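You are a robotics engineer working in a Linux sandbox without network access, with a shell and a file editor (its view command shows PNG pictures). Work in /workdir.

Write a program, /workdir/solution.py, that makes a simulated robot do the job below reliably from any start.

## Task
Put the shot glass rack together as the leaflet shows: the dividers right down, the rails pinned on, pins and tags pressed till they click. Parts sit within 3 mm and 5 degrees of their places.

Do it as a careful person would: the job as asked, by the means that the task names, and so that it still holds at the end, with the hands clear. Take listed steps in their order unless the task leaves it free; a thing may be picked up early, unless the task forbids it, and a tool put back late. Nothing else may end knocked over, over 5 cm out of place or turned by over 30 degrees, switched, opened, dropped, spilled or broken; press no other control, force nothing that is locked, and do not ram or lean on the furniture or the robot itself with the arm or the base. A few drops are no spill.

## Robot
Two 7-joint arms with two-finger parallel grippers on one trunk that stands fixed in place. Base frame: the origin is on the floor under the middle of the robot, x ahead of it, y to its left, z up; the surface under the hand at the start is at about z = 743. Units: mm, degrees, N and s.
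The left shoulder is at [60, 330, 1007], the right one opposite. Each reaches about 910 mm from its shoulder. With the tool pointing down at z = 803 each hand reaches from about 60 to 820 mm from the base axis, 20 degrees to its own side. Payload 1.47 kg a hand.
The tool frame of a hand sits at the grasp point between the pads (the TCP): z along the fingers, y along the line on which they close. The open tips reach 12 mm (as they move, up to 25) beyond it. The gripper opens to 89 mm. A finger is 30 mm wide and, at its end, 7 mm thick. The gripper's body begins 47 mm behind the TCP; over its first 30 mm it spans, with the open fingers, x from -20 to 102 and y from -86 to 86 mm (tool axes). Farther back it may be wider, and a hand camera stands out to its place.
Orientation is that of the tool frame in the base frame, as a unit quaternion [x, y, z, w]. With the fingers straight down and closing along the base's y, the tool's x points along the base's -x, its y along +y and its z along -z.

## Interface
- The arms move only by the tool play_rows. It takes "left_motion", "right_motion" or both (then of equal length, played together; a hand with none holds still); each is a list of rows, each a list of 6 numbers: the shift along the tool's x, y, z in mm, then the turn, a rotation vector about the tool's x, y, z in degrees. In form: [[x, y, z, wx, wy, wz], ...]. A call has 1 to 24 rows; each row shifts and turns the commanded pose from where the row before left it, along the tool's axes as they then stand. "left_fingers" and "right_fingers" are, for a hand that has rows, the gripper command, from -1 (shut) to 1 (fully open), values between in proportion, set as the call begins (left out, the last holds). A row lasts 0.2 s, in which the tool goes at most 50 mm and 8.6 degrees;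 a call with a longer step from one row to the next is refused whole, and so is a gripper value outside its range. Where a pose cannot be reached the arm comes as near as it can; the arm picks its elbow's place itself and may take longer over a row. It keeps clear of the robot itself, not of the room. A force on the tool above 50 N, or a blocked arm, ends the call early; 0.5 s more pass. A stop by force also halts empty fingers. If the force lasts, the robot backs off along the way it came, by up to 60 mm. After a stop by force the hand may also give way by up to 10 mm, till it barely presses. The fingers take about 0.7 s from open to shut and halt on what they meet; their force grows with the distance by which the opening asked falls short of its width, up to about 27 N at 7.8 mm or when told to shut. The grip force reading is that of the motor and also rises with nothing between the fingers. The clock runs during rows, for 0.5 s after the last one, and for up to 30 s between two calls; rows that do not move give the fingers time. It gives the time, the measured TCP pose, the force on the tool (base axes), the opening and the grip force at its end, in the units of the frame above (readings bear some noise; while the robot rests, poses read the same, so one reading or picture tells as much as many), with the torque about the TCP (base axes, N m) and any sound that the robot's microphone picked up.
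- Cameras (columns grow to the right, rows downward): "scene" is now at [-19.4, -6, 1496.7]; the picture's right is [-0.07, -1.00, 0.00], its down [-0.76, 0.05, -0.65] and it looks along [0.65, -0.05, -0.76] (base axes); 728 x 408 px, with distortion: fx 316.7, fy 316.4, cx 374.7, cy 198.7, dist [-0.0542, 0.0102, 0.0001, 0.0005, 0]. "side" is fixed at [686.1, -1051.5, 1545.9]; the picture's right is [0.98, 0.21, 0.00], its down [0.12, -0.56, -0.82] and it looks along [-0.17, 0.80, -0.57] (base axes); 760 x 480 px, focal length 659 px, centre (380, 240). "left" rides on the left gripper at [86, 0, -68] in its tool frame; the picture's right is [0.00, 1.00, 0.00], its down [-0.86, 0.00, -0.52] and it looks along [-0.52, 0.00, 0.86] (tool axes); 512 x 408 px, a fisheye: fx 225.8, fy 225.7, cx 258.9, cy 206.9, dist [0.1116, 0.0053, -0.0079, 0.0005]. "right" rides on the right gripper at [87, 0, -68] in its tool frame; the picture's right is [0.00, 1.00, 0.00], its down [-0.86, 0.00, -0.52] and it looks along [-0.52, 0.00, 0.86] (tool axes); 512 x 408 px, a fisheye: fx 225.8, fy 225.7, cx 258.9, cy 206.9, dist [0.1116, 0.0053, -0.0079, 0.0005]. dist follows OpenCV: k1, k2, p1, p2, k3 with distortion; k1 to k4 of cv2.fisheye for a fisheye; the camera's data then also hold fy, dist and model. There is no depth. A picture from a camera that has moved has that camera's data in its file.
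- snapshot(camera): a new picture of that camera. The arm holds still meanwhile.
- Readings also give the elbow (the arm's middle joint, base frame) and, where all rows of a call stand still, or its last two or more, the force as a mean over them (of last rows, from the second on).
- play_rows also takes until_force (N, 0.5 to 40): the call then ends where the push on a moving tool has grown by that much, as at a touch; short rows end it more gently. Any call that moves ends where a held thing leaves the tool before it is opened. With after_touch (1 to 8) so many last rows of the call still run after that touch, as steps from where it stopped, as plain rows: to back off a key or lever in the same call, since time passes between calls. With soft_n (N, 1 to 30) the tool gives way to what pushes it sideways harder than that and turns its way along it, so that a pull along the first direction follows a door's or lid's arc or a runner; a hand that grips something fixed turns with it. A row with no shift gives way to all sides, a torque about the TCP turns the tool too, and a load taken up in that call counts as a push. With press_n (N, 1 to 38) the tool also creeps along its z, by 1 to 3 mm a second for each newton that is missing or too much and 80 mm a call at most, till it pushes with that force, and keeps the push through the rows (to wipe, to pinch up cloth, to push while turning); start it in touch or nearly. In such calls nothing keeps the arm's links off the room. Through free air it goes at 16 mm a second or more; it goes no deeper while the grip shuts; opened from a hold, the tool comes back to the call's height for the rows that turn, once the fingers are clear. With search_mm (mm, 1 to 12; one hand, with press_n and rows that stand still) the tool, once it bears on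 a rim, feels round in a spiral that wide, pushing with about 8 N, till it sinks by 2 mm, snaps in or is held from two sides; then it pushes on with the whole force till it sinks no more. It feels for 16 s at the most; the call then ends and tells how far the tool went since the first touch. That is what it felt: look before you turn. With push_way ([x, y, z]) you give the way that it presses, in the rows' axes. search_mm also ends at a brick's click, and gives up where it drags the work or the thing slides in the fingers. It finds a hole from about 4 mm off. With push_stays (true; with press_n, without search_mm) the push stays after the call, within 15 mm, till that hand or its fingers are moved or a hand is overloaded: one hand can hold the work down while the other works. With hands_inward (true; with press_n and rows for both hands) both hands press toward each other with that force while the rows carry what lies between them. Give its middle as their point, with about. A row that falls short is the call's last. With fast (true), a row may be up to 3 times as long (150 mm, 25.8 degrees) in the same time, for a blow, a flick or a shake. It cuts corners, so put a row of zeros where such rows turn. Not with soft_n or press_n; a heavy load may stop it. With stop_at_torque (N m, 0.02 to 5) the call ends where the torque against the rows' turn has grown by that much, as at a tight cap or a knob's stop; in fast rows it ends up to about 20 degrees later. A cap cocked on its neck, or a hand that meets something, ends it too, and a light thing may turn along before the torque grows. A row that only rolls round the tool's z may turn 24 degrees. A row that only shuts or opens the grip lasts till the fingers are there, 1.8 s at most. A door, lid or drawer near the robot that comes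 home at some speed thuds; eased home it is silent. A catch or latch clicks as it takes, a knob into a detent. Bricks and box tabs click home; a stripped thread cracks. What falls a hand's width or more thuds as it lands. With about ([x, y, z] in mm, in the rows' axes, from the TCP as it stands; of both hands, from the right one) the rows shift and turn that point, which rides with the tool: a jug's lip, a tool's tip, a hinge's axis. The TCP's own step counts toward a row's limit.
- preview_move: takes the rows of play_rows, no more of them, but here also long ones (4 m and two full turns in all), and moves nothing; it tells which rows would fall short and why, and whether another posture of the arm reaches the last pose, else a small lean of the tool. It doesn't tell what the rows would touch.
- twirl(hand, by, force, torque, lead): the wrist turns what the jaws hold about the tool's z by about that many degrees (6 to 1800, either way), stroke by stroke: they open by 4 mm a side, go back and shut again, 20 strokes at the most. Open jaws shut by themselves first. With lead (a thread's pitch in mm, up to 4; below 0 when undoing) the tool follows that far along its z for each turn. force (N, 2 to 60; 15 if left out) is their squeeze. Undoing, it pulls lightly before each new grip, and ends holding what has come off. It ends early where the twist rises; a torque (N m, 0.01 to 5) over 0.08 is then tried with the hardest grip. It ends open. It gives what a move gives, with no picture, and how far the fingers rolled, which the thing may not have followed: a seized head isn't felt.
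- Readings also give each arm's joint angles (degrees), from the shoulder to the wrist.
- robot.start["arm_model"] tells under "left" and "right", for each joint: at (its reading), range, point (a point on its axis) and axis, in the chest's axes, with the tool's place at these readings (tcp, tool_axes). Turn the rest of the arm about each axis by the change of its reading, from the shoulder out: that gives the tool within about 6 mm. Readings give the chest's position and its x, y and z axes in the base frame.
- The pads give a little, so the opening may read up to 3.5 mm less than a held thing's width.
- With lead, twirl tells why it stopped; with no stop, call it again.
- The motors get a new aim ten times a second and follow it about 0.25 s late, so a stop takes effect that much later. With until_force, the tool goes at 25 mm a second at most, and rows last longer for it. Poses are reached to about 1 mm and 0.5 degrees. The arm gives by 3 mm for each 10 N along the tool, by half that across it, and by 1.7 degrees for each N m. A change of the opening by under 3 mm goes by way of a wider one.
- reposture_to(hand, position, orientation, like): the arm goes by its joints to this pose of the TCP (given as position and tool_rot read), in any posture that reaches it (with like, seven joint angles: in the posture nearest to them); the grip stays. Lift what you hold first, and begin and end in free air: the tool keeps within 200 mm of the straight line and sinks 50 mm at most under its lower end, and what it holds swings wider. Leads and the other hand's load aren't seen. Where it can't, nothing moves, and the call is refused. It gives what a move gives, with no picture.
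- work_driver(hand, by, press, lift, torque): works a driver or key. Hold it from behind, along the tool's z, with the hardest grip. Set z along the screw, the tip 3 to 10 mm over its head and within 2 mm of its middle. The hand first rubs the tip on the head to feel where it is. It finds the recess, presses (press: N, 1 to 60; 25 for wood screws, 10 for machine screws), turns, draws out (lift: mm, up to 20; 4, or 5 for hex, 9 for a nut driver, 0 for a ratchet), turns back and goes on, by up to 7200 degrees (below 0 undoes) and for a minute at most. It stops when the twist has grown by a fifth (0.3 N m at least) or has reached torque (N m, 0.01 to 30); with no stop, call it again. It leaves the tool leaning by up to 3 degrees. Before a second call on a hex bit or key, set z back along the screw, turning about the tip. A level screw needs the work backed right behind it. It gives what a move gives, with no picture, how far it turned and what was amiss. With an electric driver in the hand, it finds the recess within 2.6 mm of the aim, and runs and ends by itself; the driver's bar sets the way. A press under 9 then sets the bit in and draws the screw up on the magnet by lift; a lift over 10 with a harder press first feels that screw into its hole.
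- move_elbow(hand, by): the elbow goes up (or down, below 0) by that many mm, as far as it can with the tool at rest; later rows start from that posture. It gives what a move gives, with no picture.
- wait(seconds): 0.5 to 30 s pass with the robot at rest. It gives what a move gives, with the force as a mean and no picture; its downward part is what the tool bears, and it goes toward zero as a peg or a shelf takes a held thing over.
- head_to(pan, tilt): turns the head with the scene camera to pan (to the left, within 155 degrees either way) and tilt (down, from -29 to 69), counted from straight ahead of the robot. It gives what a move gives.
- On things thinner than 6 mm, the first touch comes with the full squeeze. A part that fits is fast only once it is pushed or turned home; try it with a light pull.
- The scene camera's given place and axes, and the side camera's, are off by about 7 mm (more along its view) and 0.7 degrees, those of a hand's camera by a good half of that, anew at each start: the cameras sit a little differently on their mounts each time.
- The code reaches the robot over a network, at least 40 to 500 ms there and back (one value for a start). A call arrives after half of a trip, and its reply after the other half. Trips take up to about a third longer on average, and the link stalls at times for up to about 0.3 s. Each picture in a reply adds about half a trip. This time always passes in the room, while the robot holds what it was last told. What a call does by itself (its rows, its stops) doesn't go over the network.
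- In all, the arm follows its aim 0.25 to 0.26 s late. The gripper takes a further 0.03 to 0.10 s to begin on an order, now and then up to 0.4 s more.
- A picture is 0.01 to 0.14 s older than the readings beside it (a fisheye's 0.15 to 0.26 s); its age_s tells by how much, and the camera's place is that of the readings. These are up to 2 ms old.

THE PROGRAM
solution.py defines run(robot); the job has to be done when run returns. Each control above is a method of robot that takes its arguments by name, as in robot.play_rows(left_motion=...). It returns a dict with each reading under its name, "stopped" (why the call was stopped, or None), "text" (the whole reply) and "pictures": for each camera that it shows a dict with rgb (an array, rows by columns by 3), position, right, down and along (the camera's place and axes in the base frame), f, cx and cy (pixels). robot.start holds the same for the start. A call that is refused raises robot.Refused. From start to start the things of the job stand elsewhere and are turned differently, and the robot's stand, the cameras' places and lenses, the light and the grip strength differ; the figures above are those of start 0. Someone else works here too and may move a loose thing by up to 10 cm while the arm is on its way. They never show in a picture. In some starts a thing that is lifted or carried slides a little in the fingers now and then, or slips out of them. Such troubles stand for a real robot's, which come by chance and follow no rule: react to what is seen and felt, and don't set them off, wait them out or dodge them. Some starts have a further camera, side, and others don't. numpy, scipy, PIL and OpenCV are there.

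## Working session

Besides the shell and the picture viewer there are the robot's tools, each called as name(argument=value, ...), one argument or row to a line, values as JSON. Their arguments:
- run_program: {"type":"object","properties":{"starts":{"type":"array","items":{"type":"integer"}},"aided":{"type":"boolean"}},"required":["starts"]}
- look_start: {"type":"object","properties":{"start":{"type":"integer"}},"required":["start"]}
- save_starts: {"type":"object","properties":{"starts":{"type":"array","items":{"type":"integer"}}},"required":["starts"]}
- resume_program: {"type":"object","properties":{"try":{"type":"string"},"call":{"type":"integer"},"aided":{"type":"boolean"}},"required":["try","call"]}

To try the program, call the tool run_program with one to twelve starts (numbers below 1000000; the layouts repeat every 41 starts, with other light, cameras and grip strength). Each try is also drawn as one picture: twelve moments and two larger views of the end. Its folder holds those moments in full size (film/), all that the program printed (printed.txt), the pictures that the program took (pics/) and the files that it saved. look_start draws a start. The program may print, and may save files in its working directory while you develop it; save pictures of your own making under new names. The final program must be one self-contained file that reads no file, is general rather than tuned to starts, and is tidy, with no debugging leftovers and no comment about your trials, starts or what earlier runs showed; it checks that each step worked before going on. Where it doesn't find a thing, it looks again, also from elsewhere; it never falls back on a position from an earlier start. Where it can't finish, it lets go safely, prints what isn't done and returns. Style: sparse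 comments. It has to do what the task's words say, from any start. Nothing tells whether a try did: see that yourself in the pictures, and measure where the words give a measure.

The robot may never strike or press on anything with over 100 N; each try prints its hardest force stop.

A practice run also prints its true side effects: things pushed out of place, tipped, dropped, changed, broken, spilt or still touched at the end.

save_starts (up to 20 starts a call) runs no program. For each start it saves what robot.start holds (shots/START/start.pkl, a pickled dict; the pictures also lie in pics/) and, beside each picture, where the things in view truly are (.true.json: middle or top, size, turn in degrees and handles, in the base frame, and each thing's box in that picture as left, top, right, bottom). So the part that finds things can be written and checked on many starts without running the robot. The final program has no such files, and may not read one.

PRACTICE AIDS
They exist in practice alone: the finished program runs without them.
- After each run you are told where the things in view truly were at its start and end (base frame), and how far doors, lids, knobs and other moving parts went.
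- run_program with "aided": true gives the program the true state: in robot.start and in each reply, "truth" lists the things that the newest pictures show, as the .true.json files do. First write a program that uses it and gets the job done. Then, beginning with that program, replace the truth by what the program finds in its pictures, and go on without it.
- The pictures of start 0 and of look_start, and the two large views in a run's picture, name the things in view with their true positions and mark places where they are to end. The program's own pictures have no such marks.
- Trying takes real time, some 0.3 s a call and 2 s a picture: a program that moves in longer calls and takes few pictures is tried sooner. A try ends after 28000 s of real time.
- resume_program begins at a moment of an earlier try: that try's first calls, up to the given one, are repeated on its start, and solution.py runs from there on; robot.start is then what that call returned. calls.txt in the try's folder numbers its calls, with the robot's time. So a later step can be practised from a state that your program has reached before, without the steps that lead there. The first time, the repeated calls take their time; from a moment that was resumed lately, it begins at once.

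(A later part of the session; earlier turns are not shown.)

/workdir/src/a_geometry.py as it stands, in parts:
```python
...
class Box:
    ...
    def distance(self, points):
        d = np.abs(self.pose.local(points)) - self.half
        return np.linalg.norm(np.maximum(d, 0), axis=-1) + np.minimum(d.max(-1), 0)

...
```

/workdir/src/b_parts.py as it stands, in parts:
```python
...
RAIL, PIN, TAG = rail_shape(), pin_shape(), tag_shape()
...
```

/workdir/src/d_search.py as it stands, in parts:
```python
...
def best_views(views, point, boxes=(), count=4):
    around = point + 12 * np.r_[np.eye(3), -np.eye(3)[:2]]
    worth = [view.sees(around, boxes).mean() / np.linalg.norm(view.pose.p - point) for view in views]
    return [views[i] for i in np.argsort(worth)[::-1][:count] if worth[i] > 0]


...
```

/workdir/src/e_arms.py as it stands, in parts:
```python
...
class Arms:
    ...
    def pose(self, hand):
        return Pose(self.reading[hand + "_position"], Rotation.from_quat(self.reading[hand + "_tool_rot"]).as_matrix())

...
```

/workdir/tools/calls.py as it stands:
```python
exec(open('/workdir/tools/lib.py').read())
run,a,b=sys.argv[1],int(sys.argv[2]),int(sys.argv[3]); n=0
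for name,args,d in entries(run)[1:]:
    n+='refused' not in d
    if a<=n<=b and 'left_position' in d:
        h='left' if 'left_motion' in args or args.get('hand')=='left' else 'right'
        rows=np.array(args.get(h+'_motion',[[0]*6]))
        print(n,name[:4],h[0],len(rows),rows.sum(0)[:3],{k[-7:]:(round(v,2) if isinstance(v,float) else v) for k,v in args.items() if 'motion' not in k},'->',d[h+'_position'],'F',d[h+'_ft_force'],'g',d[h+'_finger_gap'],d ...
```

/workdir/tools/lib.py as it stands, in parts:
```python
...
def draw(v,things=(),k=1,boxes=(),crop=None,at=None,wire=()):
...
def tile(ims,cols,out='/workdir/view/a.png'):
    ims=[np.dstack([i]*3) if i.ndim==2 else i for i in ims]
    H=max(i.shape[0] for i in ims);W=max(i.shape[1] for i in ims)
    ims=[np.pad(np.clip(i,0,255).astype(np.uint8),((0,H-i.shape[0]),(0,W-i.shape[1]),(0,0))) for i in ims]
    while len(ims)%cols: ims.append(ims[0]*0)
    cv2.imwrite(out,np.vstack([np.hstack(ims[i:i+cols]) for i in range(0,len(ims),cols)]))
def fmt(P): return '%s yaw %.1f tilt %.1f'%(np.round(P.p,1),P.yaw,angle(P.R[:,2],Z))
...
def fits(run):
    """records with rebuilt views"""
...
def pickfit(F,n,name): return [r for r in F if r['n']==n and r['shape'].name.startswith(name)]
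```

```bash
cd /workdir && cat tools/lib.py tools/hooks.py tools/debug.py tools/dbg.sh tools/p.py tools/build.sh; cat tools/t_plan.py; ls runs | tail -30
```

```text
import glob,pickle,sys,time,json
for _f in sorted(glob.glob('/workdir/src/*.py')): exec(compile(open(_f).read(),_f,'exec'))
np.set_printoptions(precision=1,suppress=True,linewidth=200)
def entries(run):
    run=run if run.startswith('/') else '/workdir/runs/'+run
    out=[]
    with open(run+'/replies.pkl','rb') as f:
        while True:
            try: out.append(pickle.load(f))
            except (EOFError,pickle.UnpicklingError): return out
def decode(d):
    d=dict(d)
    if d.get('pictures'): d['pictures']={k:{**v,'rgb':cv2.imdecode(v['rgb'],1)} for k,v in d['pictures'].items()}
    return d
class Fake:
    class Refused(Exception): pass
    def __init__(s,start): s.start=start
def load(run,first=False):
    """arms, list of views (each with .truth, .n, .reading)"""
    E=entries(run); A=Arms(Fake(decode(E[0][2]))); V=[]; n=0
    if first:
        for h in HANDS: A.view_of(h,A.reading['pictures'][h])
    for name,args,d in E[1:]:
        n+='refused' not in d
        if 'left_position' in d: A.reading=d
        if name=='snapshot' and args['camera'] in HANDS:
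            v=A.view_of(args['camera'],decode(d)['pictures'][args['camera']]); v.truth=d.get('truth'); v.n=n; v.reading=A.reading; V.append(v)
    return A,V
def alltruth(V):
    d={}
    for v in V:
        for t in v.truth or []: d[(t['name'],tuple(t['centre']))]=t
    return list(d.values())
def mkview(l,cams):
    A=Arms(Fake(l['state'])); A.cameras=cams
    return A.view_of(l['cam'],l['pic'])
def draw(v,things=(),k=1,boxes=(),crop=None,at=None,wire=()):
    im=cv2.resize(v.rgb,None,fx=k,fy=k,interpolation=cv2.INTER_CUBIC)[...,::-1].copy(); pts=[]
    for t in things:
        for e in edge_points(v,t,boxes):
            for q in e[2]:
                pts.append(q); cv2.circle(im,tuple(np.round(((q+.5)*k-.5)*8).astype(int)),8 if k>1 else 4,(255,0,255) if t.shape.colour!='red' else (0,255,0),-1,cv2.LINE_AA,3)
    for b in wire:
        c=b.corners()
        for i in range(8):
            for j in (1,2,4):
                if not i&j:
                    l=c[i]+np.linspace(0,1,20)[:,None]*(c[i|j]-c[i]); q=(v.project(l)+.5)*k-.5
                    cv2.polylines(im,[np.round(q*8).astype(np.int32)],False,(0,255,255),1,cv2.LINE_AA,3)
    if at is not None: pts=[v.project(np.array(at,float))]
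    if crop and pts:
        c=np.clip((np.mean(pts,0)*k).astype(int),0,np.array(im.shape[1::-1])-1); im=np.pad(im,((crop,crop),(crop,crop),(0,0)))[c[1]:c[1]+2*crop,c[0]:c[0]+2*crop]
    elif crop: im=im[:2*crop,:2*crop]*0
    return im
def tile(ims,cols,out='/workdir/view/a.png'):
    ims=[np.dstack([i]*3) if i.ndim==2 else i for i in ims]
    H=max(i.shape[0] for i in ims);W=max(i.shape[1] for i in ims)
    ims=[np.pad(np.clip(i,0,255).astype(np.uint8),((0,H-i.shape[0]),(0,W-i.shape[1]),(0,0))) for i in ims]
    while len(ims)%cols: ims.append(ims[0]*0)
    cv2.imwrite(out,np.vstack([np.hstack(ims[i:i+cols]) for i in range(0,len(ims),cols)]))
def fmt(P): return '%s yaw %.1f tilt %.1f'%(np.round(P.p,1),P.yaw,angle(P.R[:,2],Z))
SH={s.name:s for s in (MAT,RACK,LONG,SHORT,RAIL,PIN,TAG)}
def pictures(run):
    out={}; n=0
    for name,args,d in entries(run)[1:]:
        n+='refused' not in d
        if name=='snapshot': out[n]=(d,args['camera'])
    return out
def fits(run):
    """records with rebuilt views"""
    P=pictures(run); out=[]; cache={}
    with open('/workdir/runs/'+run+'/fits.pkl','rb') as f:
        while True:
            try: r=pickle.load(f)
            except (EOFError,pickle.UnpicklingError): return out
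            V=[]
            for n,h,mount,cast,g in r['views']:
                c=Camera.__new__(Camera); c.mount=Pose(*mount); c.cast=cast
                if n not in cache: cache[n]=decode(P[n][0])['pictures'][h]
                v=View(cache[n],c,[Box(Pose(*p),hf) for p,hf in g]); v.n=n; v.truth=P[n][0].get('truth'); V.append(v)
            r['views']=V; r['boxes']=[Box(Pose(*p),hf) for p,hf in r['boxes']]; sh=SH[r['shape']]
            if 'marks' in r and sh is RACK:
                sh=copy.copy(RACK); sh.marks=r['marks']; sh.clues=r.get('clues') or sh.clues; sh.yaws=r.get('yaws',sh.yaws)
                if 'sboxes' in r: sh.boxes=[Box(Pose(*p),hf) for p,hf in r['sboxes']]
            r['shape']=sh; r['result']=[Thing(sh,Pose(*p),q) for p,q in r['result']]
            if r['kind']=='refit': r['thing']=Thing(sh,Pose(*r['pose']))
            else: r['known']=[Thing(sh,Pose(*p)) for p in r['known']]
            out.append(r)
def rerun(r):
    if r['kind']=='refit': return [refit(r['views'],r['thing'],r['boxes'],r['spread'],Pose(r.get('pivot',r['thing'].pose.p),r['axes']))]
    return search(r['views'],r['shape'],r['centre'],r['half'],r['boxes'],r['floors'],r['count'],r['known'])
def pickfit(F,n,name): return [r for r in F if r['n']==n and r['shape'].name.startswith(name)]

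# ---- development hooks ----
def _P(P): return (P.p, P.R)
def _true(th):
    T = globals().get('_truth') or []
    n = {'rack': 'shot glass rack', 'rail': 'top rail', 'pin': 'push pin', 'tag': 'rack tag'}.get(th.shape.name, th.shape.name)
    c = [t for t in T if t['name'] == n]
    if not c: return ''
    p = th.pose.p + (30 * Z if n == 'shot glass rack' else 0)
    t = min(c, key=lambda t: np.linalg.norm(p - t['centre']))
    return '| err %s y%d t%d' % (np.round(p - t['centre']), t['yaw'], t['tilt'])
def _th(t): return '%s q%.2f %s %s' % (t.shape.name, t.quality, fmt(t.pose), _true(t))
def _install():
    import inspect
    G = globals(); out = open('fits.pkl', 'wb')
    def after(cls, name, f):
        old = getattr(cls, name)
        def new(self, *a, **k):
            r = old(self, *a, **k); f(self, r, *a, **k); return r
        setattr(cls, name, new)
    def before(cls, name, f):
        old = getattr(cls, name)
        def new(self, *a, **k):
            f(self, *a, **k); return old(self, *a, **k)
        setattr(cls, name, new)
    def look(self, hand):
        r = self.robot.snapshot(camera=hand); v = self.view_of(hand, r['pictures'][hand]); v.n = LOG.n; v.hand = hand
        G['_truth'] = (r.get('truth') or []); return v
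    Arms.look = look
    def pack(views): return [(v.n, v.hand, _P(v.camera.mount), v.camera.cast, [(_P(b.pose), b.half) for b in v.grippers]) for v in views]
    old_refit, old_search, old_cal = refit, search, calibrate
    def _refit(views, thing, boxes, spread, axes, *more):
        t = _time.process_time(); r = old_refit(views, thing, boxes, spread, axes, *more)
        _pickle.dump(dict(kind='refit', n=LOG.n, views=pack(views), shape=thing.shape.name, marks=thing.shape.marks, sboxes=[(_P(b.pose), b.half) for b in thing.shape.boxes], clues=thing.shape.clues if thing.shape.name == 'rack' else None, pose=_P(thing.pose), boxes=[(_P(b.pose), b.half) for b in boxes], spread=spread, axes=axes.R, pivot=axes.p, result=[(_P(r.pose), r.quality)]), out); out.flush()
        d = axes.offset_to(r.pose @ thing.pose.inverse() @ axes)
        DBG('   ', inspect.stack()[1].function, _th(r), 'moved', d, '%.0fs' % (_time.process_time() - t)); return r
    def _search(views, shape, centre, half, boxes=(), floors=(MAT_Z,), count=1, known=()):
        t = _time.process_time(); r = old_search(views, shape, centre, half, boxes, floors, count, known)
        _pickle.dump(dict(kind='search', marks=shape.marks, sboxes=[(_P(b.pose), b.half) for b in shape.boxes], clues=shape.clues if shape.name == 'rack' else None, yaws=shape.yaws, n=LOG.n, views=pack(views), shape=shape.name, centre=centre, half=half, boxes=[(_P(b.pose), b.half) for b in boxes], floors=floors, count=count, known=[_P(k.pose) for k in known], result=[(_P(x.pose), x.quality) for x in r]), out); out.flush()
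        DBG('  search', shape.name, count, '%.0fs' % (_time.process_time() - t))
        for x in r: DBG('     ', _th(x))
        return r
    def _cal(views, rack):
        r = old_cal(views, rack); DBG('calibrated', fmt(r), [Pose().offset_to(c.mount) for c in {v.camera: 0 for v in views}]); return r
    G.update(refit=_refit, search=_search, calibrate=_cal, print=lambda *a, **k: (DBG('PRINT', *a), _print(*a, **k)))
    after(Job, 'choose', lambda s, h, *a: DBG(' choose', h.thing.shape.name, h.thing.pose.p, h.hand, {FIT: 'FIT', PASS: 'PASS', MOVE: 'MOVE'}[h.use], 'w', h.width, 'gap', h.gap, 'aside', h.aside, 'lean %.0f yaw %.0f cost %.1f' % (angle(h.pose.R[:, 2], -Z), lean_and_yaw(h.pose.R)[1], h.cost)))
    before(Job, 'fill', lambda s: DBG('FILL', *next((i, x.shape.name) for i, x in enumerate(s.bench.slots) if not x.done)))
    before(Job, 'look_over', lambda s: DBG('LOOK OVER', s.amiss))
    before(Arms, 'grope', lambda s, h, f: DBG(' grope'))
    before(Job, 'pass_on', lambda s, h: DBG(' pass_on', h))
    before(Job, 'lay_aside', lambda s, h: DBG(' lay_aside', h))
    before(Job, 'press', lambda s, h, slot: DBG(' press', h))
    after(Job, 'pick', lambda s, r, h: DBG(' picked', r, 'gap', s.arms.gap(h.hand)))
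    after(Job, 'watch', lambda s, r, h, p: DBG('  watch', {k: (s.arms.pose(k).p.round(), round(lean_and_yaw(s.arms.pose(k).R)[1])) for k in HANDS}))
    before(Arms, 'park', lambda s, h, o: DBG('  park', h))
    def felt(s, r, h, goal, force, step): DBG('    feel', h, r, 'rest', goal.p - s.pose(h).p, 'F', s.force(h) if hasattr(s, 'force') else s.reading[h + '_ft_force'])
    after(Arms, 'feel', felt)
_hooks = [_install]


# ---- development logger ----
import pickle as _pickle, time as _time, traceback as _tb, sys as _sys
np.set_printoptions(precision=1, suppress=True, linewidth=220)
_out = None
def _say(*a):
    global _out
    if _out is None: _out = open('debug.txt', 'w') if 'LOG' in globals() else _sys.stdout
    _print(*a, file=_out, flush=True)
_print = print
class _Log:
    def __init__(s, robot):
        s.r, s.Refused, s.start = robot, robot.Refused, robot.start
        s.f = open('replies.pkl', 'wb'); s.n = 0; s.t0 = _time.time(); s.last = robot.start; s.pics = 0
        s.put('start', {}, robot.start)
    def put(s, name, args, reply):
        d = dict(reply)
        if d.get('pictures'):
            d['pictures'] = {k: {**v, 'rgb': cv2.imencode('.png', v['rgb'])[1]} for k, v in d['pictures'].items()}
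        _pickle.dump((name, args, d), s.f); s.f.flush()
    def __getattr__(s, name):
        def call(**args):
            try: reply = getattr(s.r, name)(**args)
            except s.Refused as e:
                s.put(name, args, {'refused': str(e)}); _say('   . REFUSED', name, str(e)[:200]); raise
            s.n += 1; s.put(name, args, reply); s.pics += name == 'snapshot'
            if name == 'preview_move' and 'fall short' in reply['text']: _say('   . preview', reply['text'][:260].replace('\n', ' '))
            if 'left_position' in reply:
                s.last = reply
                if reply['stopped'] or reply.get('heard'):
                    h = 'left' if 'left_motion' in args else 'right'
                    _say('   . #%d' % s.n, h, reply[h + '_position'], 'F', reply[h + '_ft_force'], 'gap', reply[h + '_finger_gap'], (reply['stopped'] or '')[:90], reply.get('heard') or '')
            return reply
        return call
def DBG(*a):
    L = globals().get('LOG')
    _say('[#%d p%d %.0fs]' % (L.n, L.pics, L.last['clock']) if L else '', *a)
def fmt(P): return '%s yaw %.1f tilt %.1f' % (np.round(P.p, 1), P.yaw, angle(P.R[:, 2], Z))
_run = run
def run(robot):
    global LOG
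    LOG = _Log(robot)
    for _f in globals().get('_hooks', []): _f()
    try: _run(LOG)
    except Exception: _tb.print_exc(file=_sys.stdout)
    print('END calls %d pics %d clock %.0f real %.0f cpu %.0f' % (LOG.n, LOG.pics, LOG.last['clock'], _time.time() - LOG.t0, _time.process_time()))
#!/bin/bash
# dbg.sh run from to
grep -v "park\|\. preview" /workdir/runs/$1/debug.txt | sed 's/stopped in row.*[^p]$//; s/stopped in row.*snap/SNAP/' | cut -c1-${4:-170} | sed -n "${2:-1},${3:-200}p"
import re
def sub(f, a, b, n=1):
    p='/workdir/src/'+f; s=open(p).read()
    assert s.count(a)>=1, (f, a)
    assert n==0 or s.count(a)==n, (f, a, s.count(a))
    open(p,'w').write(s.replace(a,b))
#!/bin/bash
cd /workdir; cat src/*.py "$@" tools/hooks.py tools/debug.py > solution.py; python3 -m py_compile solution.py
exec(open('/workdir/tools/lib.py').read())
sys.path.insert(0,'/workdir/tools'); from truth import truth,start
def true_thing(t):
    n=t['name']; p=t['centre']
    if n=='shot glass rack': return Thing(RACK,flat((p[0],p[1],p[2]-30),t['yaw']))
    if n=='push pin': return Thing(PIN,Pose(p,turn(Z,t['yaw'])@turn(X,t['tilt'])))
    if n=='rack tag': return Thing(TAG,Pose(p,turn(Z,t['yaw']+90)@turn(X,t['tilt'])))
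    sh={'long divider':LONG,'short divider':SHORT,'top rail':RAIL}.get(n)
    if sh: return Thing(sh,Pose(p,turn(Z,t['yaw'])@turn(X,t['tilt'])))
def world(s):
    T=truth(s); J=Job(Fake(start(s))); B=J.bench
    B.things=[x for x in map(true_thing,T) if x]; B.rack=B.loose(RACK)[0]
    sd=sorted(B.loose(SHORT),key=lambda t:t.pose.p[1])
    B.mat=Thing(MAT,flat((round((np.median([t.pose.p[0] for t in sd])-619)/50)*50+619,sd[-1].pose.p[1]-319.5,743)))
    return J
if __name__=='__main__':
  for s in (range(41) if sys.argv[1]=='all' else map(int,sys.argv[1].split(','))):
    J=world(s); B=J.bench; out=[]; t0=time.time()
    B.rack.pose=flat((B.mat.pose.p[0]-260,0,740),90)
    for slot in B.slots:
        further=lambda h:J.cost_to_fit(h,slot)
        try:
            h=J.choose(B.loose(slot.shape),HANDS,further); B.things.remove(h.thing)
            if h.cost>float(sys.argv[2]) or h.use==MOVE: out.append('%s@%d,%d %s %s w%d g%d a%d lean%d c%.1f'%(slot.shape.name[:5],*h.thing.pose.p[:2],h.hand[0],{FIT:'FIT',PASS:'PASS',MOVE:'MOVE'}[h.use],h.width,h.gap,h.aside,angle(h.pose.R[:,2],-Z),h.cost))
        except Setback as e: out.append('FAIL %s %s'%(slot.shape.name,[np.round(t.pose.p) for t in B.loose(slot.shape)]))
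        slot.done=True
    print(s,'%.0fs'%(time.time()-t0),' | '.join(out),flush=True)
008_start11
008_start12
008_start22
008_start3
008_start37
008_start7
009_start0
009_start12
009_start3
010_start0
010_start12
010_start3
011_start0
011_start12
011_start22
011_start3
011_start5
011_start8
012_start0
012_start1
012_start11
012_start13
012_start15
012_start18
012_start20
012_start24
012_start25
012_start35
012_start37
012_start7
```

```bash
cd /workdir && for s in 0 13 20; do echo == $s; tools/dbg.sh 012_start$s 1 2000 175 | grep -A15 "LOOK OVER" | head -17; done; ls runs/012_start0; nproc; free -g
```

```text
== 0
[#563 p107 922s] LOOK OVER None
[#572 p110 932s]     locate_rack rack q0.85 [361.2  -2.6 740. ] yaw 91.3 tilt 0.0 | err [-1.  0.  0.] y-89 t0 moved [ 0.2 -0.1  0.   0.   0.  -0.1] 0s
[#572 p110 932s]     misplacement long divider q0.12 [391.3  -1.9 772. ] yaw 91.3 tilt 0.0 | err [-1.  0.  0.] y-89 t0 moved [ 0.  -0.1 -0.   0.  -0.   0. ] 7s
[#572 p110 932s]     misplacement long divider q0.22 [331.1  -3.3 772. ] yaw 91.3 tilt 0.2 | err [-1. -0. -0.] y-89 t0 moved [-0.   0.1 -0.  -0.2 -0.  -0. ] 7s
[#572 p110 932s]     misplacement short divider q0.82 [361.2  -2.5 772.5] yaw -178.7 tilt 0.2 | err [-1. -1.  1.] y1 t0 moved [ 0.  -0.1  0.5  0.1  0.   0. ] 0s
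[#572 p110 932s]     misplacement short divider q0.82 [362.5 -62.7 772.6] yaw -178.7 tilt 0.1 | err [-1.  0.  1.] y2 t0 moved [-0.   0.1  0.5  0.1 -0.1 -0. ] 0s
[#572 p110 932s]     misplacement short divider q0.85 [359.8  57.5 772.3] yaw -178.6 tilt 0.2 | err [-0. -1.  0.] y2 t0 moved [ 0.  -0.1  0.3  0.1 -0.1  0.1] 0s
[#572 p110 932s]     misplacement rail q0.88 [446.   -0.8 806.1] yaw 91.4 tilt 1.2 | err [-0.  0.  0.] y91 t0 moved [-0.2  0.2  0.1  1.2 -0.   0.1] 0s
[#572 p110 932s]     misplacement rail q0.87 [276.8  -4.4 806.1] yaw 91.3 tilt 0.7 | err [-0.  1.  0.] y91 t0 moved [ 0.2 -0.6  0.1 -0.7  0.1 -0. ] 0s
[#572 p110 932s]     misplacement pin q0.87 [ 448.5 -115.9  805.6] yaw 91.3 tilt 0.0 | err [-0. -1. -0.] y172 t0 moved [-0.2  0.2  0.  -0.  -0.1  0. ] 0s
[#572 p110 932s]     misplacement pin q0.81 [443.4 113.7 805.4] yaw 91.3 tilt 0.1 | err [-1. -0.  0.] y-168 t0 moved [-0.6  0.2 -0.1 -0.1 -0.1  0. ] 0s
[#572 p110 932s]     misplacement pin q0.86 [ 278.9 -119.6  805.8] yaw 91.3 tilt 0.1 | err [-1. -1. -0.] y10 t1 moved [-0.1 -0.1  0.2  0.   0.  -0. ] 0s
[#572 p110 932s]     misplacement pin q0.85 [273.7 110.1 805.6] yaw 91.3 tilt 0.2 | err [-1.  0.  1.] y166 t0 moved [-0.3 -0.2  0.1  0.2 -0.   0. ] 0s
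[#572 p110 932s]     misplacement tag q0.94 [ 363.8 -124.6  798.5] yaw -178.9 tilt 0.4 | err [-1. -1. -1.] y91 t0 moved [ 0.2  0.   0.4  0.4 -0.  -0.2] 0s
[#572 p110 932s]     misplacement tag q0.93 [358.7 119.4 798.2] yaw -178.9 tilt 0.0 | err [-0.  0. -1.] y-89 t0 moved [-0.3  0.   0.2 -0.   0.  -0.2] 0s
[#572 p110 932s] LOOK OVER [<<run_path>.Slot object at 0x7f5c63cb30e0>, <<run_path>.Slot object at 0x7f5c63d26710>]
[#572 p110 932s]  press right
== 13
[#618 p115 1271s] LOOK OVER None
[#627 p118 1287s]     locate_rack rack q0.81 [411.6  -3.8 740. ] yaw 89.8 tilt 0.0 | err [1. 0. 0.] y90 t0 moved [-0.1 -0.4  0.  -0.  -0.  -0.1] 0s
[#627 p118 1287s]     misplacement long divider q0.14 [441.7  -3.9 772.7] yaw 89.9 tilt 0.1 | err [1. 0. 1.] y-90 t0 moved [ 0.  -0.1  0.7  0.1  0.   0. ] 7s
[#627 p118 1287s]     misplacement long divider q0.27 [381.3  -3.8 772.6] yaw 89.8 tilt 0.0 | err [ 1. -1.  1.] y-90 t0 moved [-0.   0.3  0.6  0.   0.  -0. ] 7s
[#627 p118 1287s]     misplacement short divider q0.83 [411.6  -3.6 772.6] yaw 179.9 tilt 0.2 | err [ 1. -1.  1.] y0 t0 moved [ 0.  -0.2  0.5  0.2 -0.   0. ] 0s
[#627 p118 1287s]     misplacement short divider q0.80 [411.4 -63.8 772.3] yaw 179.8 tilt 0.2 | err [ 0. -1.  0.] y0 t0 moved [ 0.  -0.   0.3  0.2 -0.1 -0. ] 0s
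[#627 p118 1287s]     misplacement short divider q0.84 [411.8  56.  772.7] yaw 179.9 tilt 0.1 | err [1. 0. 1.] y0 t0 moved [0.  0.1 0.6 0.  0.1 0.1] 0s
[#627 p118 1287s]     misplacement rail q0.87 [495.9  -4.  806.6] yaw 89.8 tilt 1.0 | err [ 1. -0.  1.] y90 t0 moved [ 0.   0.7  0.6  1.  -0.  -0.1] 0s
[#627 p118 1287s]     misplacement rail q0.86 [327.3  -3.6 806.5] yaw 89.7 tilt 0.6 | err [1. 0. 0.] y90 t0 moved [-0.  -0.7  0.5 -0.6  0.1 -0.1] 0s
[#627 p118 1287s]     misplacement pin q0.84 [ 496.2 -119.3  805.9] yaw 89.8 tilt 0.1 | err [ 1. -1. -0.] y-78 t0 moved [-0.3  0.1  0.4 -0.  -0.1  0. ] 0s
[#627 p118 1287s]     misplacement pin q0.81 [496.4 110.1 806. ] yaw 89.8 tilt 0.2 | err [ 1. -1.  0.] y154 t0 moved [-0.8  0.5  0.5 -0.1 -0.1 -0. ] 0s
[#627 p118 1287s]     misplacement pin q0.83 [ 326.3 -118.4  806. ] yaw 89.8 tilt 0.0 | err [ 0. -0. -0.] y31 t0 moved [ 0.2  0.   0.4  0.   0.  -0. ] 0s
[#627 p118 1287s]     misplacement pin q0.79 [327.  111.2 805.5] yaw 89.8 tilt 0.2 | err [ 1.  0. -1.] y-168 t0 moved [-0.2 -0.1 -0.   0.2 -0.   0. ] 0s
[#627 p118 1287s]     misplacement tag q0.92 [ 411.  -126.1  798.5] yaw 179.8 tilt 0.5 | err [ 1. -0. -1.] y90 t0 moved [ 0.2  0.3  0.5  0.5  0.1 -0. ] 0s
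[#627 p118 1287s]     misplacement tag q0.91 [412.4 118.  798.4] yaw -179.5 tilt 0.5 | err [ 1.  0. -1.] y91 t0 moved [-0.5  0.1  0.4 -0.5  0.   0.7] 0s
[#627 p118 1287s] LOOK OVER [<<run_path>.Slot object at 0x7f75c44b30e0>, <<run_path>.Slot object at 0x7f75c4525310>]
[#627 p118 1287s]  press right
== 20
[#527 p105 1002s] LOOK OVER None
[#538 p108 1019s]     locate_rack rack q0.67 [361.3   2.8 739.9] yaw 90.9 tilt 0.0 | err [-1. -0. -0.] y-89 t0 moved [-0.1 -0.6 -0.1 -0.   0.  -0.2] 5s
[#538 p108 1019s]     misplacement long divider q0.30 [391.2   3.3 773.2] yaw 90.9 tilt 0.1 | err [-1. -1.  1.] y-89 t0 moved [-0.   0.2  1.2 -0.1  0.1  0. ] 7s
[#538 p108 1019s]     misplacement long divider q0.28 [331.3   2.4 773.3] yaw 91.0 tilt 0.1 | err [-1.  0.  1.] y-89 t0 moved [0.  0.1 1.3 0.1 0.  0.1] 8s
[#538 p108 1019s]     misplacement short divider q0.72 [361.3   3.  772.6] yaw -179.1 tilt 0.0 | err [-1. -1.  1.] y1 t0 moved [ 0.  -0.1  0.6  0.  -0.  -0. ] 0s
[#538 p108 1019s]     misplacement short divider q0.74 [362.3 -57.6 772.4] yaw -179.1 tilt 0.1 | err [-1. -1.  0.] y1 t0 moved [0.  0.4 0.4 0.  0.1 0. ] 0s
[#538 p108 1019s]     misplacement short divider q0.71 [360.4  63.2 772.1] yaw -179.1 tilt 0.2 | err [-1. -1.  0.] y1 t0 moved [ 0.  -0.3  0.2  0.1 -0.   0. ] 0s
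[#538 p108 1019s]     misplacement rail q0.87 [445.7   3.8 806.4] yaw 91.0 tilt 1.3 | err [-1. -1.  0.] y91 t0 moved [-0.3  0.6  0.4  1.3  0.   0.1] 0s
[#538 p108 1019s]     misplacement rail q0.81 [277.1   1.6 806.8] yaw 91.1 tilt 0.2 | err [-1.  1.  1.] y91 t0 moved [ 0.  -0.7  0.9 -0.2 -0.   0.2] 0s
[#538 p108 1019s]     misplacement pin q0.79 [ 447.7 -110.4  805.7] yaw 90.9 tilt 0.1 | err [-1. -1. -0.] y96 t0 moved [ 0.4  0.4  0.2 -0.1  0.1  0. ] 0s
[#538 p108 1019s]     misplacement pin q0.81 [444.5 119.  805.1] yaw 90.9 tilt 0.0 | err [ 0.  0. -1.] y-178 t0 moved [-0.1  0.1 -0.3 -0.   0.  -0. ] 0s
[#538 p108 1019s]     misplacement pin q0.77 [ 278.  -113.4  805.9] yaw 90.9 tilt 0.1 | err [-2. -0. -0.] y6 t0 moved [-0.   0.1  0.4  0.1 -0.1  0. ] 0s
[#538 p108 1019s]     misplacement pin q0.80 [274.6 116.2 806. ] yaw 90.9 tilt 0.0 | err [-0.  0. -0.] y100 t1 moved [-0.3 -0.   0.6  0.  -0.   0. ] 0s
[#538 p108 1019s]     misplacement tag q0.89 [ 364.1 -119.   798.5] yaw -178.8 tilt 0.6 | err [ 0. -0. -0.] y91 t0 moved [-0.9 -0.1  0.5  0.6  0.   0.3] 0s
[#538 p108 1019s]     misplacement tag q0.90 [359.5 125.4 797.3] yaw -179.0 tilt 0.6 | err [ 1.  0. -2.] y-90 t0 moved [-0.1 -0.6 -0.6 -0.6  0.   0.1] 0s
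[#538 p108 1019s] LOOK OVER [<<run_path>.Slot object at 0x7fb87a0b70e0>, <<run_path>.Slot object at 0x7fb87a12a710>]
[#538 p108 1019s]  press left
calls.txt
debug.txt
film
film.png
fits.pkl
pics
printed.txt
replies.pkl
solution.py
2
               total        used        free      shared  buff/cache   available
Mem:               3           0           3           0           0           3
Swap:              0           0           0
```

```bash
cd /workdir && tools/dbg.sh 012_start11 1 110 190
```

```text
[#11 p3 11s]   search rack 1 1s
[#11 p3 11s]       rack q0.83 [601.8 -58.  741.8] yaw 5.8 tilt 0.2 | err [ 1.  5. -1.] y6 t0
[#34 p10 43s] calibrated [600.8 -62.2 743.1] yaw 5.5 tilt 0.0 [array([-4.3,  1.5, -0.9,  0.3,  0. ,  0.3]), array([-2.3,  3.1, -1.3, -0. ,  0.2, -0.2])]
[#34 p10 43s]   search mat 1 1s
[#34 p10 43s]       mat q0.86 [616.9 -79.7 743. ] yaw 0.1 tilt 0.0 
[#53 p16 73s]   search rail 2 1s
[#53 p16 73s]       rail q0.90 [ 614.1 -255.   749.3] yaw 175.4 tilt 0.3 | err [-1.  1.  0.] y-5 t0
[#53 p16 73s]       rail q0.87 [ 608.6 -302.9  748.9] yaw -179.6 tilt 0.2 | err [-0.  1. -0.] y0 t0
[#53 p16 73s]   search pin 4 4s
[#53 p16 73s]       pin q0.97 [ 654.8 -409.   752.6] yaw 76.1 tilt 89.6 | err [-1.  1.  1.] y75 t90
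[#53 p16 73s]       pin q0.94 [ 549.7 -392.1  750.7] yaw -66.7 tilt 77.4 | err [-0.  1.  1.] y-86 t77
[#53 p16 73s]       pin q0.93 [ 505.9 -452.   747.8] yaw 120.3 tilt 77.4 | err [-1.  1.  1.] y111 t77
[#53 p16 73s]       pin q0.82 [ 654.  -342.5  763. ] yaw 0.0 tilt 0.0 | err [-1.  3.  0.] y37 t7
[#53 p16 73s]   search tag 2 2s
[#53 p16 73s]       tag q0.92 [ 706.5 -451.3  752.4] yaw 6.5 tilt 1.3 | err [-0.  1.  0.] y96 t0
[#53 p16 73s]       tag q0.88 [ 831.1 -421.1  752.2] yaw 121.9 tilt 2.2 | err [0. 1. 0.] y31 t0
[#69 p21 106s]   search long divider 2 26s
[#69 p21 106s]       long divider q0.78 [607.6  62.8 768.3] yaw -2.8 tilt 29.3 | err [-0.  1.  1.] y-3 t29
[#69 p21 106s]       long divider q0.61 [618.4 131.5 770.3] yaw -0.0 tilt 0.8 | err [-1.  1.  0.] y0 t0
[#69 p21 106s]   search short divider 3 4s
[#69 p21 106s]       short divider q0.89 [618.6 203.6 770.5] yaw -0.0 tilt 0.1 | err [-0.  1.  0.] y0 t0
[#69 p21 106s]       short divider q0.87 [618.6 167.6 770.4] yaw 0.0 tilt 0.2 | err [-0.  1.  0.] y0 t0
[#69 p21 106s]       short divider q0.84 [628.9 239.8 770.6] yaw -0.2 tilt 0.1 | err [-1.  1.  1.] y0 t0
[#69 p21 106s]  choose long divider [607.6  62.8 768.3] left FIT w 3 gap 19 aside 0 lean 29 yaw 177 cost 9.5
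[#72 p22 142s]     recheck long divider q0.77 [607.8  63.  768.4] yaw -2.9 tilt 29.5 | err [-0.  1.  1.] y-3 t29 moved [ 0.2  0.2  0.   0.2 -0.  -0.1] 0s
   . #77 left [516.1, 39.6, 818.5] F [-0.3, 0.6, 0.0] gap 18.6 
[#77 p22 150s]     feel left False rest [  0.9  10.  -18. ] F [-0.3, 0.6, 0.0]
[#88 p25 163s]   search long divider 2 35s
[#88 p25 163s]       long divider q0.81 [618.5 131.8 770.2] yaw -0.1 tilt 0.4 | err [-1.  1.  0.] y0 t0
[#88 p25 163s]       long divider q0.76 [607.2  62.3 768.1] yaw -2.7 tilt 30.9 | err [-1.  0.  1.] y-3 t31
[#88 p25 163s] PRINT Trying again: the grasp missed the long divider.
[#88 p25 163s]  choose long divider [607.2  62.3 768.1] left FIT w 3 gap 13 aside 0 lean 31 yaw -3 cost 11.7
[#91 p26 195s]     recheck long divider q0.72 [606.8  61.4 768.1] yaw -2.8 tilt 31.0 | err [-1. -1.  1.] y-3 t31 moved [-0.4 -0.8  0.   0.1  0.  -0.1] 0s
[#94 p26 201s]     feel left True rest [ 1.5  0.4 -0.9] F [-0.1, 0.1, 0.5]
   . #95 left [514.6, 46.8, 800.3] F [-0.2, 0.8, -0.2] gap 12.5 
[#95 p26 202s]     feel left False rest [ 1.5  2.7 -5. ] F [-0.2, 0.8, -0.2]
[#106 p29 219s]   search long divider 2 32s
[#106 p29 219s]       long divider q0.82 [619.5 131.7 769.9] yaw -0.1 tilt 0.2 | err [ 0.  1. -0.] y0 t0
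[#106 p29 219s]       long divider q0.75 [607.7  61.8 768.1] yaw -2.6 tilt 31.2 | err [-0.  1.  1.] y-3 t31
[#106 p29 219s] PRINT Trying again: the grasp missed the long divider.
[#106 p29 219s]  choose long divider [607.7  61.8 768.1] left FIT w 3 gap 8 aside -3.5 lean 34 yaw -178 cost 11.8
[#110 p30 256s]     recheck long divider q0.76 [607.7  62.  768.1] yaw -2.7 tilt 31.6 | err [-0.  1.  1.] y-3 t31 moved [ 0.   0.2  0.   0.4 -0.  -0.1] 0s
   . #112 left [522.6, 45.4, 801.5] F [0.4, 0.3, 0.8] gap 7.6 
[#112 p30 261s]     feel left False rest [-2.3  3.8 -5.3] F [0.4, 0.3, 0.8]
[#124 p33 276s]   search long divider 2 26s
[#124 p33 276s]       long divider q0.82 [619.  131.2 770.6] yaw -0.0 tilt 0.3 | err [0. 0. 1.] y0 t0
[#124 p33 276s]       long divider q0.71 [606.6  61.8 768.9] yaw -2.5 tilt 31.7 | err [-1.  1.  2.] y-3 t31
[#124 p33 276s] PRINT Trying again: the grasp missed the long divider.
[#124 p33 276s]  choose long divider [606.6  61.8 768.9] left FIT w 3 gap 8 aside 0 lean 35 yaw 2 cost 12.3
[#127 p34 305s]     recheck long divider q0.77 [606.5  61.3 768.9] yaw -2.2 tilt 31.5 | err [-1.  0.  2.] y-3 t31 moved [-0.  -0.4  0.  -0.2  0.1  0.3] 0s
   . #129 left [524.6, 43.6, 802.4] F [-0.3, 0.3, 0.7] gap 7.5 
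[#129 p34 309s]     feel left False rest [-1.1  2.2 -2.9] F [-0.3, 0.3, 0.7]
[#141 p37 327s]   search long divider 2 31s
[#141 p37 327s]       long divider q0.84 [619.  131.7 769.7] yaw -0.1 tilt 0.4 | err [-0.  1. -0.] y0 t0
[#141 p37 327s]       long divider q0.76 [607.2  61.7 768.1] yaw -2.6 tilt 32.5 | err [-1.  1.  1.] y-3 t32
[#141 p37 327s] PRINT Trying again: the grasp missed the long divider.
[#141 p37 327s]  choose long divider [607.2  61.7 768.1] left FIT w 3 gap 13 aside 0 lean 35 yaw -178 cost 14.1
[#155 p37 381s] PRINT Trying again: the left hand finds no way to where it is needed.
[#155 p37 381s] PRINT Not finished: a step keeps failing. Not done: 2 x long divider, 3 x short divider, 2 x rail, 4 x pin, 2 x tag.
[#158 p37 388s] PRINT END calls 158 pics 37 clock 388 real 676 cpu 179
```

```bash
cd /workdir && python3 - <<'E'
exec(open('tools/lib.py').read())
F=fits('012_start11')
ims=[]
r=pickfit(F,72,'long')[0]
v=r['views'][0]
ims.append(draw(v,r['result'],2))
r=pickfit(F,88,'long')[0]
for v in r['views']: ims.append(draw(v,[],2))
tile(ims,2)
E
python3 tools/calls.py 012_start11 72 80; cat runs/012_start11/calls.txt | sed -n 70,80p | cut -c1-250
```

```text
73 play l 5 [-0.5  1.3 27.7] {} -> [515.3, 30.9, 824.8] F [-3.6, -5.6, 11.2] g 19.4 0.1  
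74 play l 3 [ 0.6 -4.6  9.3] {} -> [516.0, 46.7, 813.5] F [0.2, 0.3, 0.2] g 18.4 0.1  
75 play l 3 [ 0.8  3.7 -8.2] {} -> [517.1, 40.2, 819.1] F [0.4, 0.8, -0.6] g 18.4 0.0  
76 play l 3 [-0.6  0.9 -0.2] {} -> [516.6, 39.5, 819.7] F [0.7, 2.1, 0.5] g 18.0 0.1  
77 play l 10 [-0.1  0.5 21.7] {'l_force': 4} -> [516.1, 39.6, 818.5] F [-0.3, 0.6, 0.0] g 18.6 0.0 stopped in row 2 (left hand): the force on the tool changed  
78 play l 3 [0. 0. 0.] {'fingers': -0.57} -> [516.5, 39.7, 818.8] F [0.0, -1.0, 0.7] g 18.6 0.0  
79 play l 6 [ -0.  -0. -55.] {} -> [514.7, 14.2, 868.4] F [-0.4, 0.1, -0.4] g 18.6 0.0  
70 136.4 s preview_move
71 142.5 s play_rows
72 142.7 s snapshot
73 144.6 s play_rows
74 145.8 s play_rows
75 147.1 s play_rows
76 148.3 s play_rows
77 149.5 s play_rows
78 150.8 s play_rows
79 152.7 s play_rows
80 152.9 s preview_move
```

View /workdir/view/a.png

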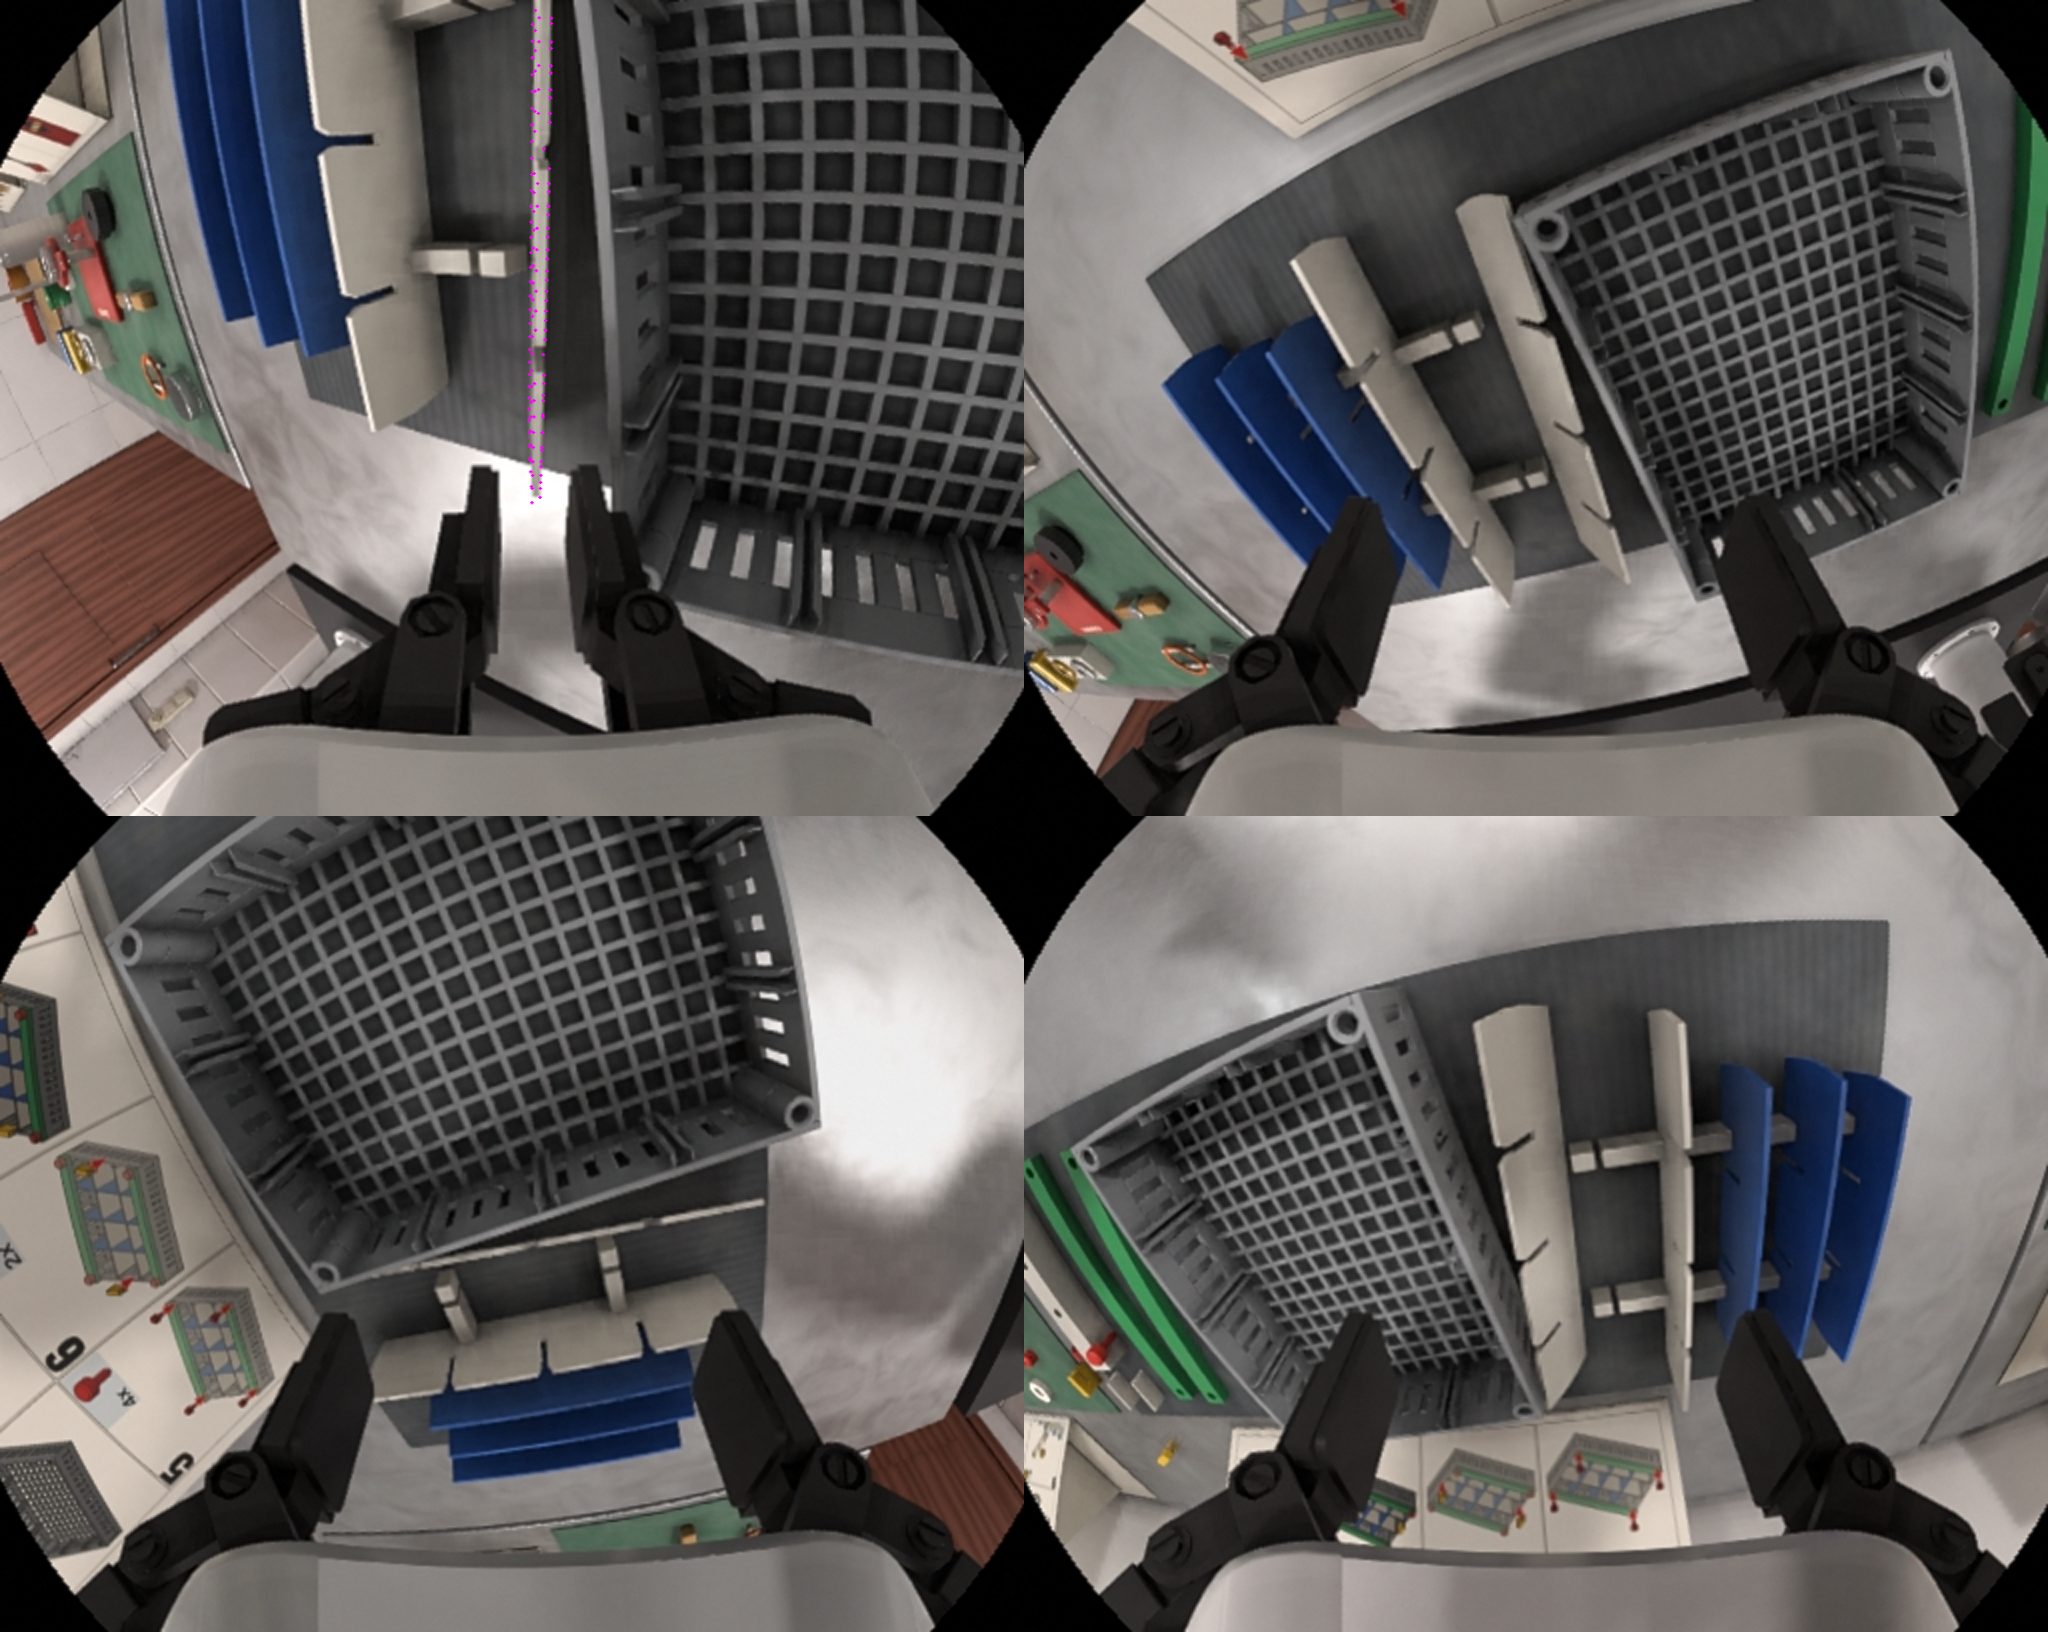

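```bash
cd /workdir && tools/dbg.sh 012_start1 1 2000 175 | grep -n "search pin\|  pin q\|choose pin\|PRINT\|mat q" | head -30; python3 - <<'E'
exec(open('tools/lib.py').read())
F=fits('012_start1')
rs=[r for r in F if r['kind']=='search' and r['shape'] is PIN]
r=rs[0]
t=min(r['result'],key=lambda t:np.linalg.norm(t.pose.p[:2]-(507,-192)))
print(fmt(t.pose),t.pose.R[:,2])
ims=[draw(v,[t],3,crop=200,wire=[b for b in r['boxes'] if b.distance(t.pose.p)<40]) for v in best_views(r['views'],t.pose.p,r['boxes'])]
tile(ims,4)
E
```

```text
13:[#35 p10 43s]       mat q0.78 [617.1 118.4 743. ] yaw 0.1 tilt 0.0 
17:[#54 p16 70s]   search pin 4 5s
18:[#54 p16 70s]       pin q0.94 [ 648.5 -195.2  752.3] yaw -105.9 tilt 89.5 | err [ 0. -0.  0.] y-105 t90
19:[#54 p16 70s]       pin q0.89 [ 609.1 -165.5  762.6] yaw 0.0 tilt 0.0 | err [ 0. -0. -0.] y-90 t0
20:[#54 p16 70s]       pin q0.88 [ 592.8 -235.2  749.1] yaw 82.0 tilt 90.8 | err [-0. -0.  0.] y82 t90
21:[#54 p16 70s]       pin q0.74 [ 505.8 -192.2  749.6] yaw -82.6 tilt 65.3 | err [-1. -0. -2.] y-80 t90
156:[#319 p68 594s]  choose pin [ 609.1 -165.5  762.6] right FIT w 18 gap 34 aside 0 lean 0 yaw -180 cost 4.2
172:[#348 p73 656s]  choose pin [ 592.8 -235.2  749.1] right PASS w 8 gap 24 aside 0 lean 0 yaw 172 cost 6.9
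193:[#386 p82 720s]  choose pin [ 648.5 -195.2  752.3] right MOVE w 37 gap 53 aside 0 lean 0 yaw 86 cost 13.7
202:[#415 p86 773s]   search pin 1 1s
203:[#415 p86 773s]       pin q0.97 [589.3  88.2 752.3] yaw -104.8 tilt 90.0 | err [0. 0. 0.] y-105 t90
205:[#415 p86 773s]  choose pin [589.3  88.2 752.3] left PASS w 8 gap 24 aside 0 lean 0 yaw 165 cost 7.0
226:[#457 p95 839s] PRINT Trying again: there is no way to grasp the pin.
228:[#457 p95 839s] PRINT Trying again: there is no way to grasp the pin.
230:[#457 p95 839s] PRINT Trying again: there is no way to grasp the pin.
232:[#457 p95 839s] PRINT Trying again: there is no way to grasp the pin.
234:[#457 p95 839s] PRINT Trying again: there is no way to grasp the pin.
236:[#457 p95 839s] PRINT Trying again: there is no way to grasp the pin.
238:[#457 p95 839s] PRINT Trying again: there is no way to grasp the pin.
240:[#457 p95 839s] PRINT Trying again: there is no way to grasp the pin.
242:[#457 p95 839s] PRINT Trying again: there is no way to grasp the pin.
244:[#457 p95 839s] PRINT Trying again: there is no way to grasp the pin.
246:[#457 p95 839s] PRINT Trying again: there is no way to grasp the pin.
248:[#457 p95 839s] PRINT Trying again: there is no way to grasp the pin.
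249:[#457 p95 839s] PRINT Not finished: a step keeps failing. Not done: 1 x pin, 2 x tag.
250:[#461 p95 855s] PRINT END calls 461 pics 95 clock 855 real 1265 cpu 182
[ 505.8 -192.2  749.6] yaw -82.6 tilt 65.3 [-0.9 -0.1  0.4]
```

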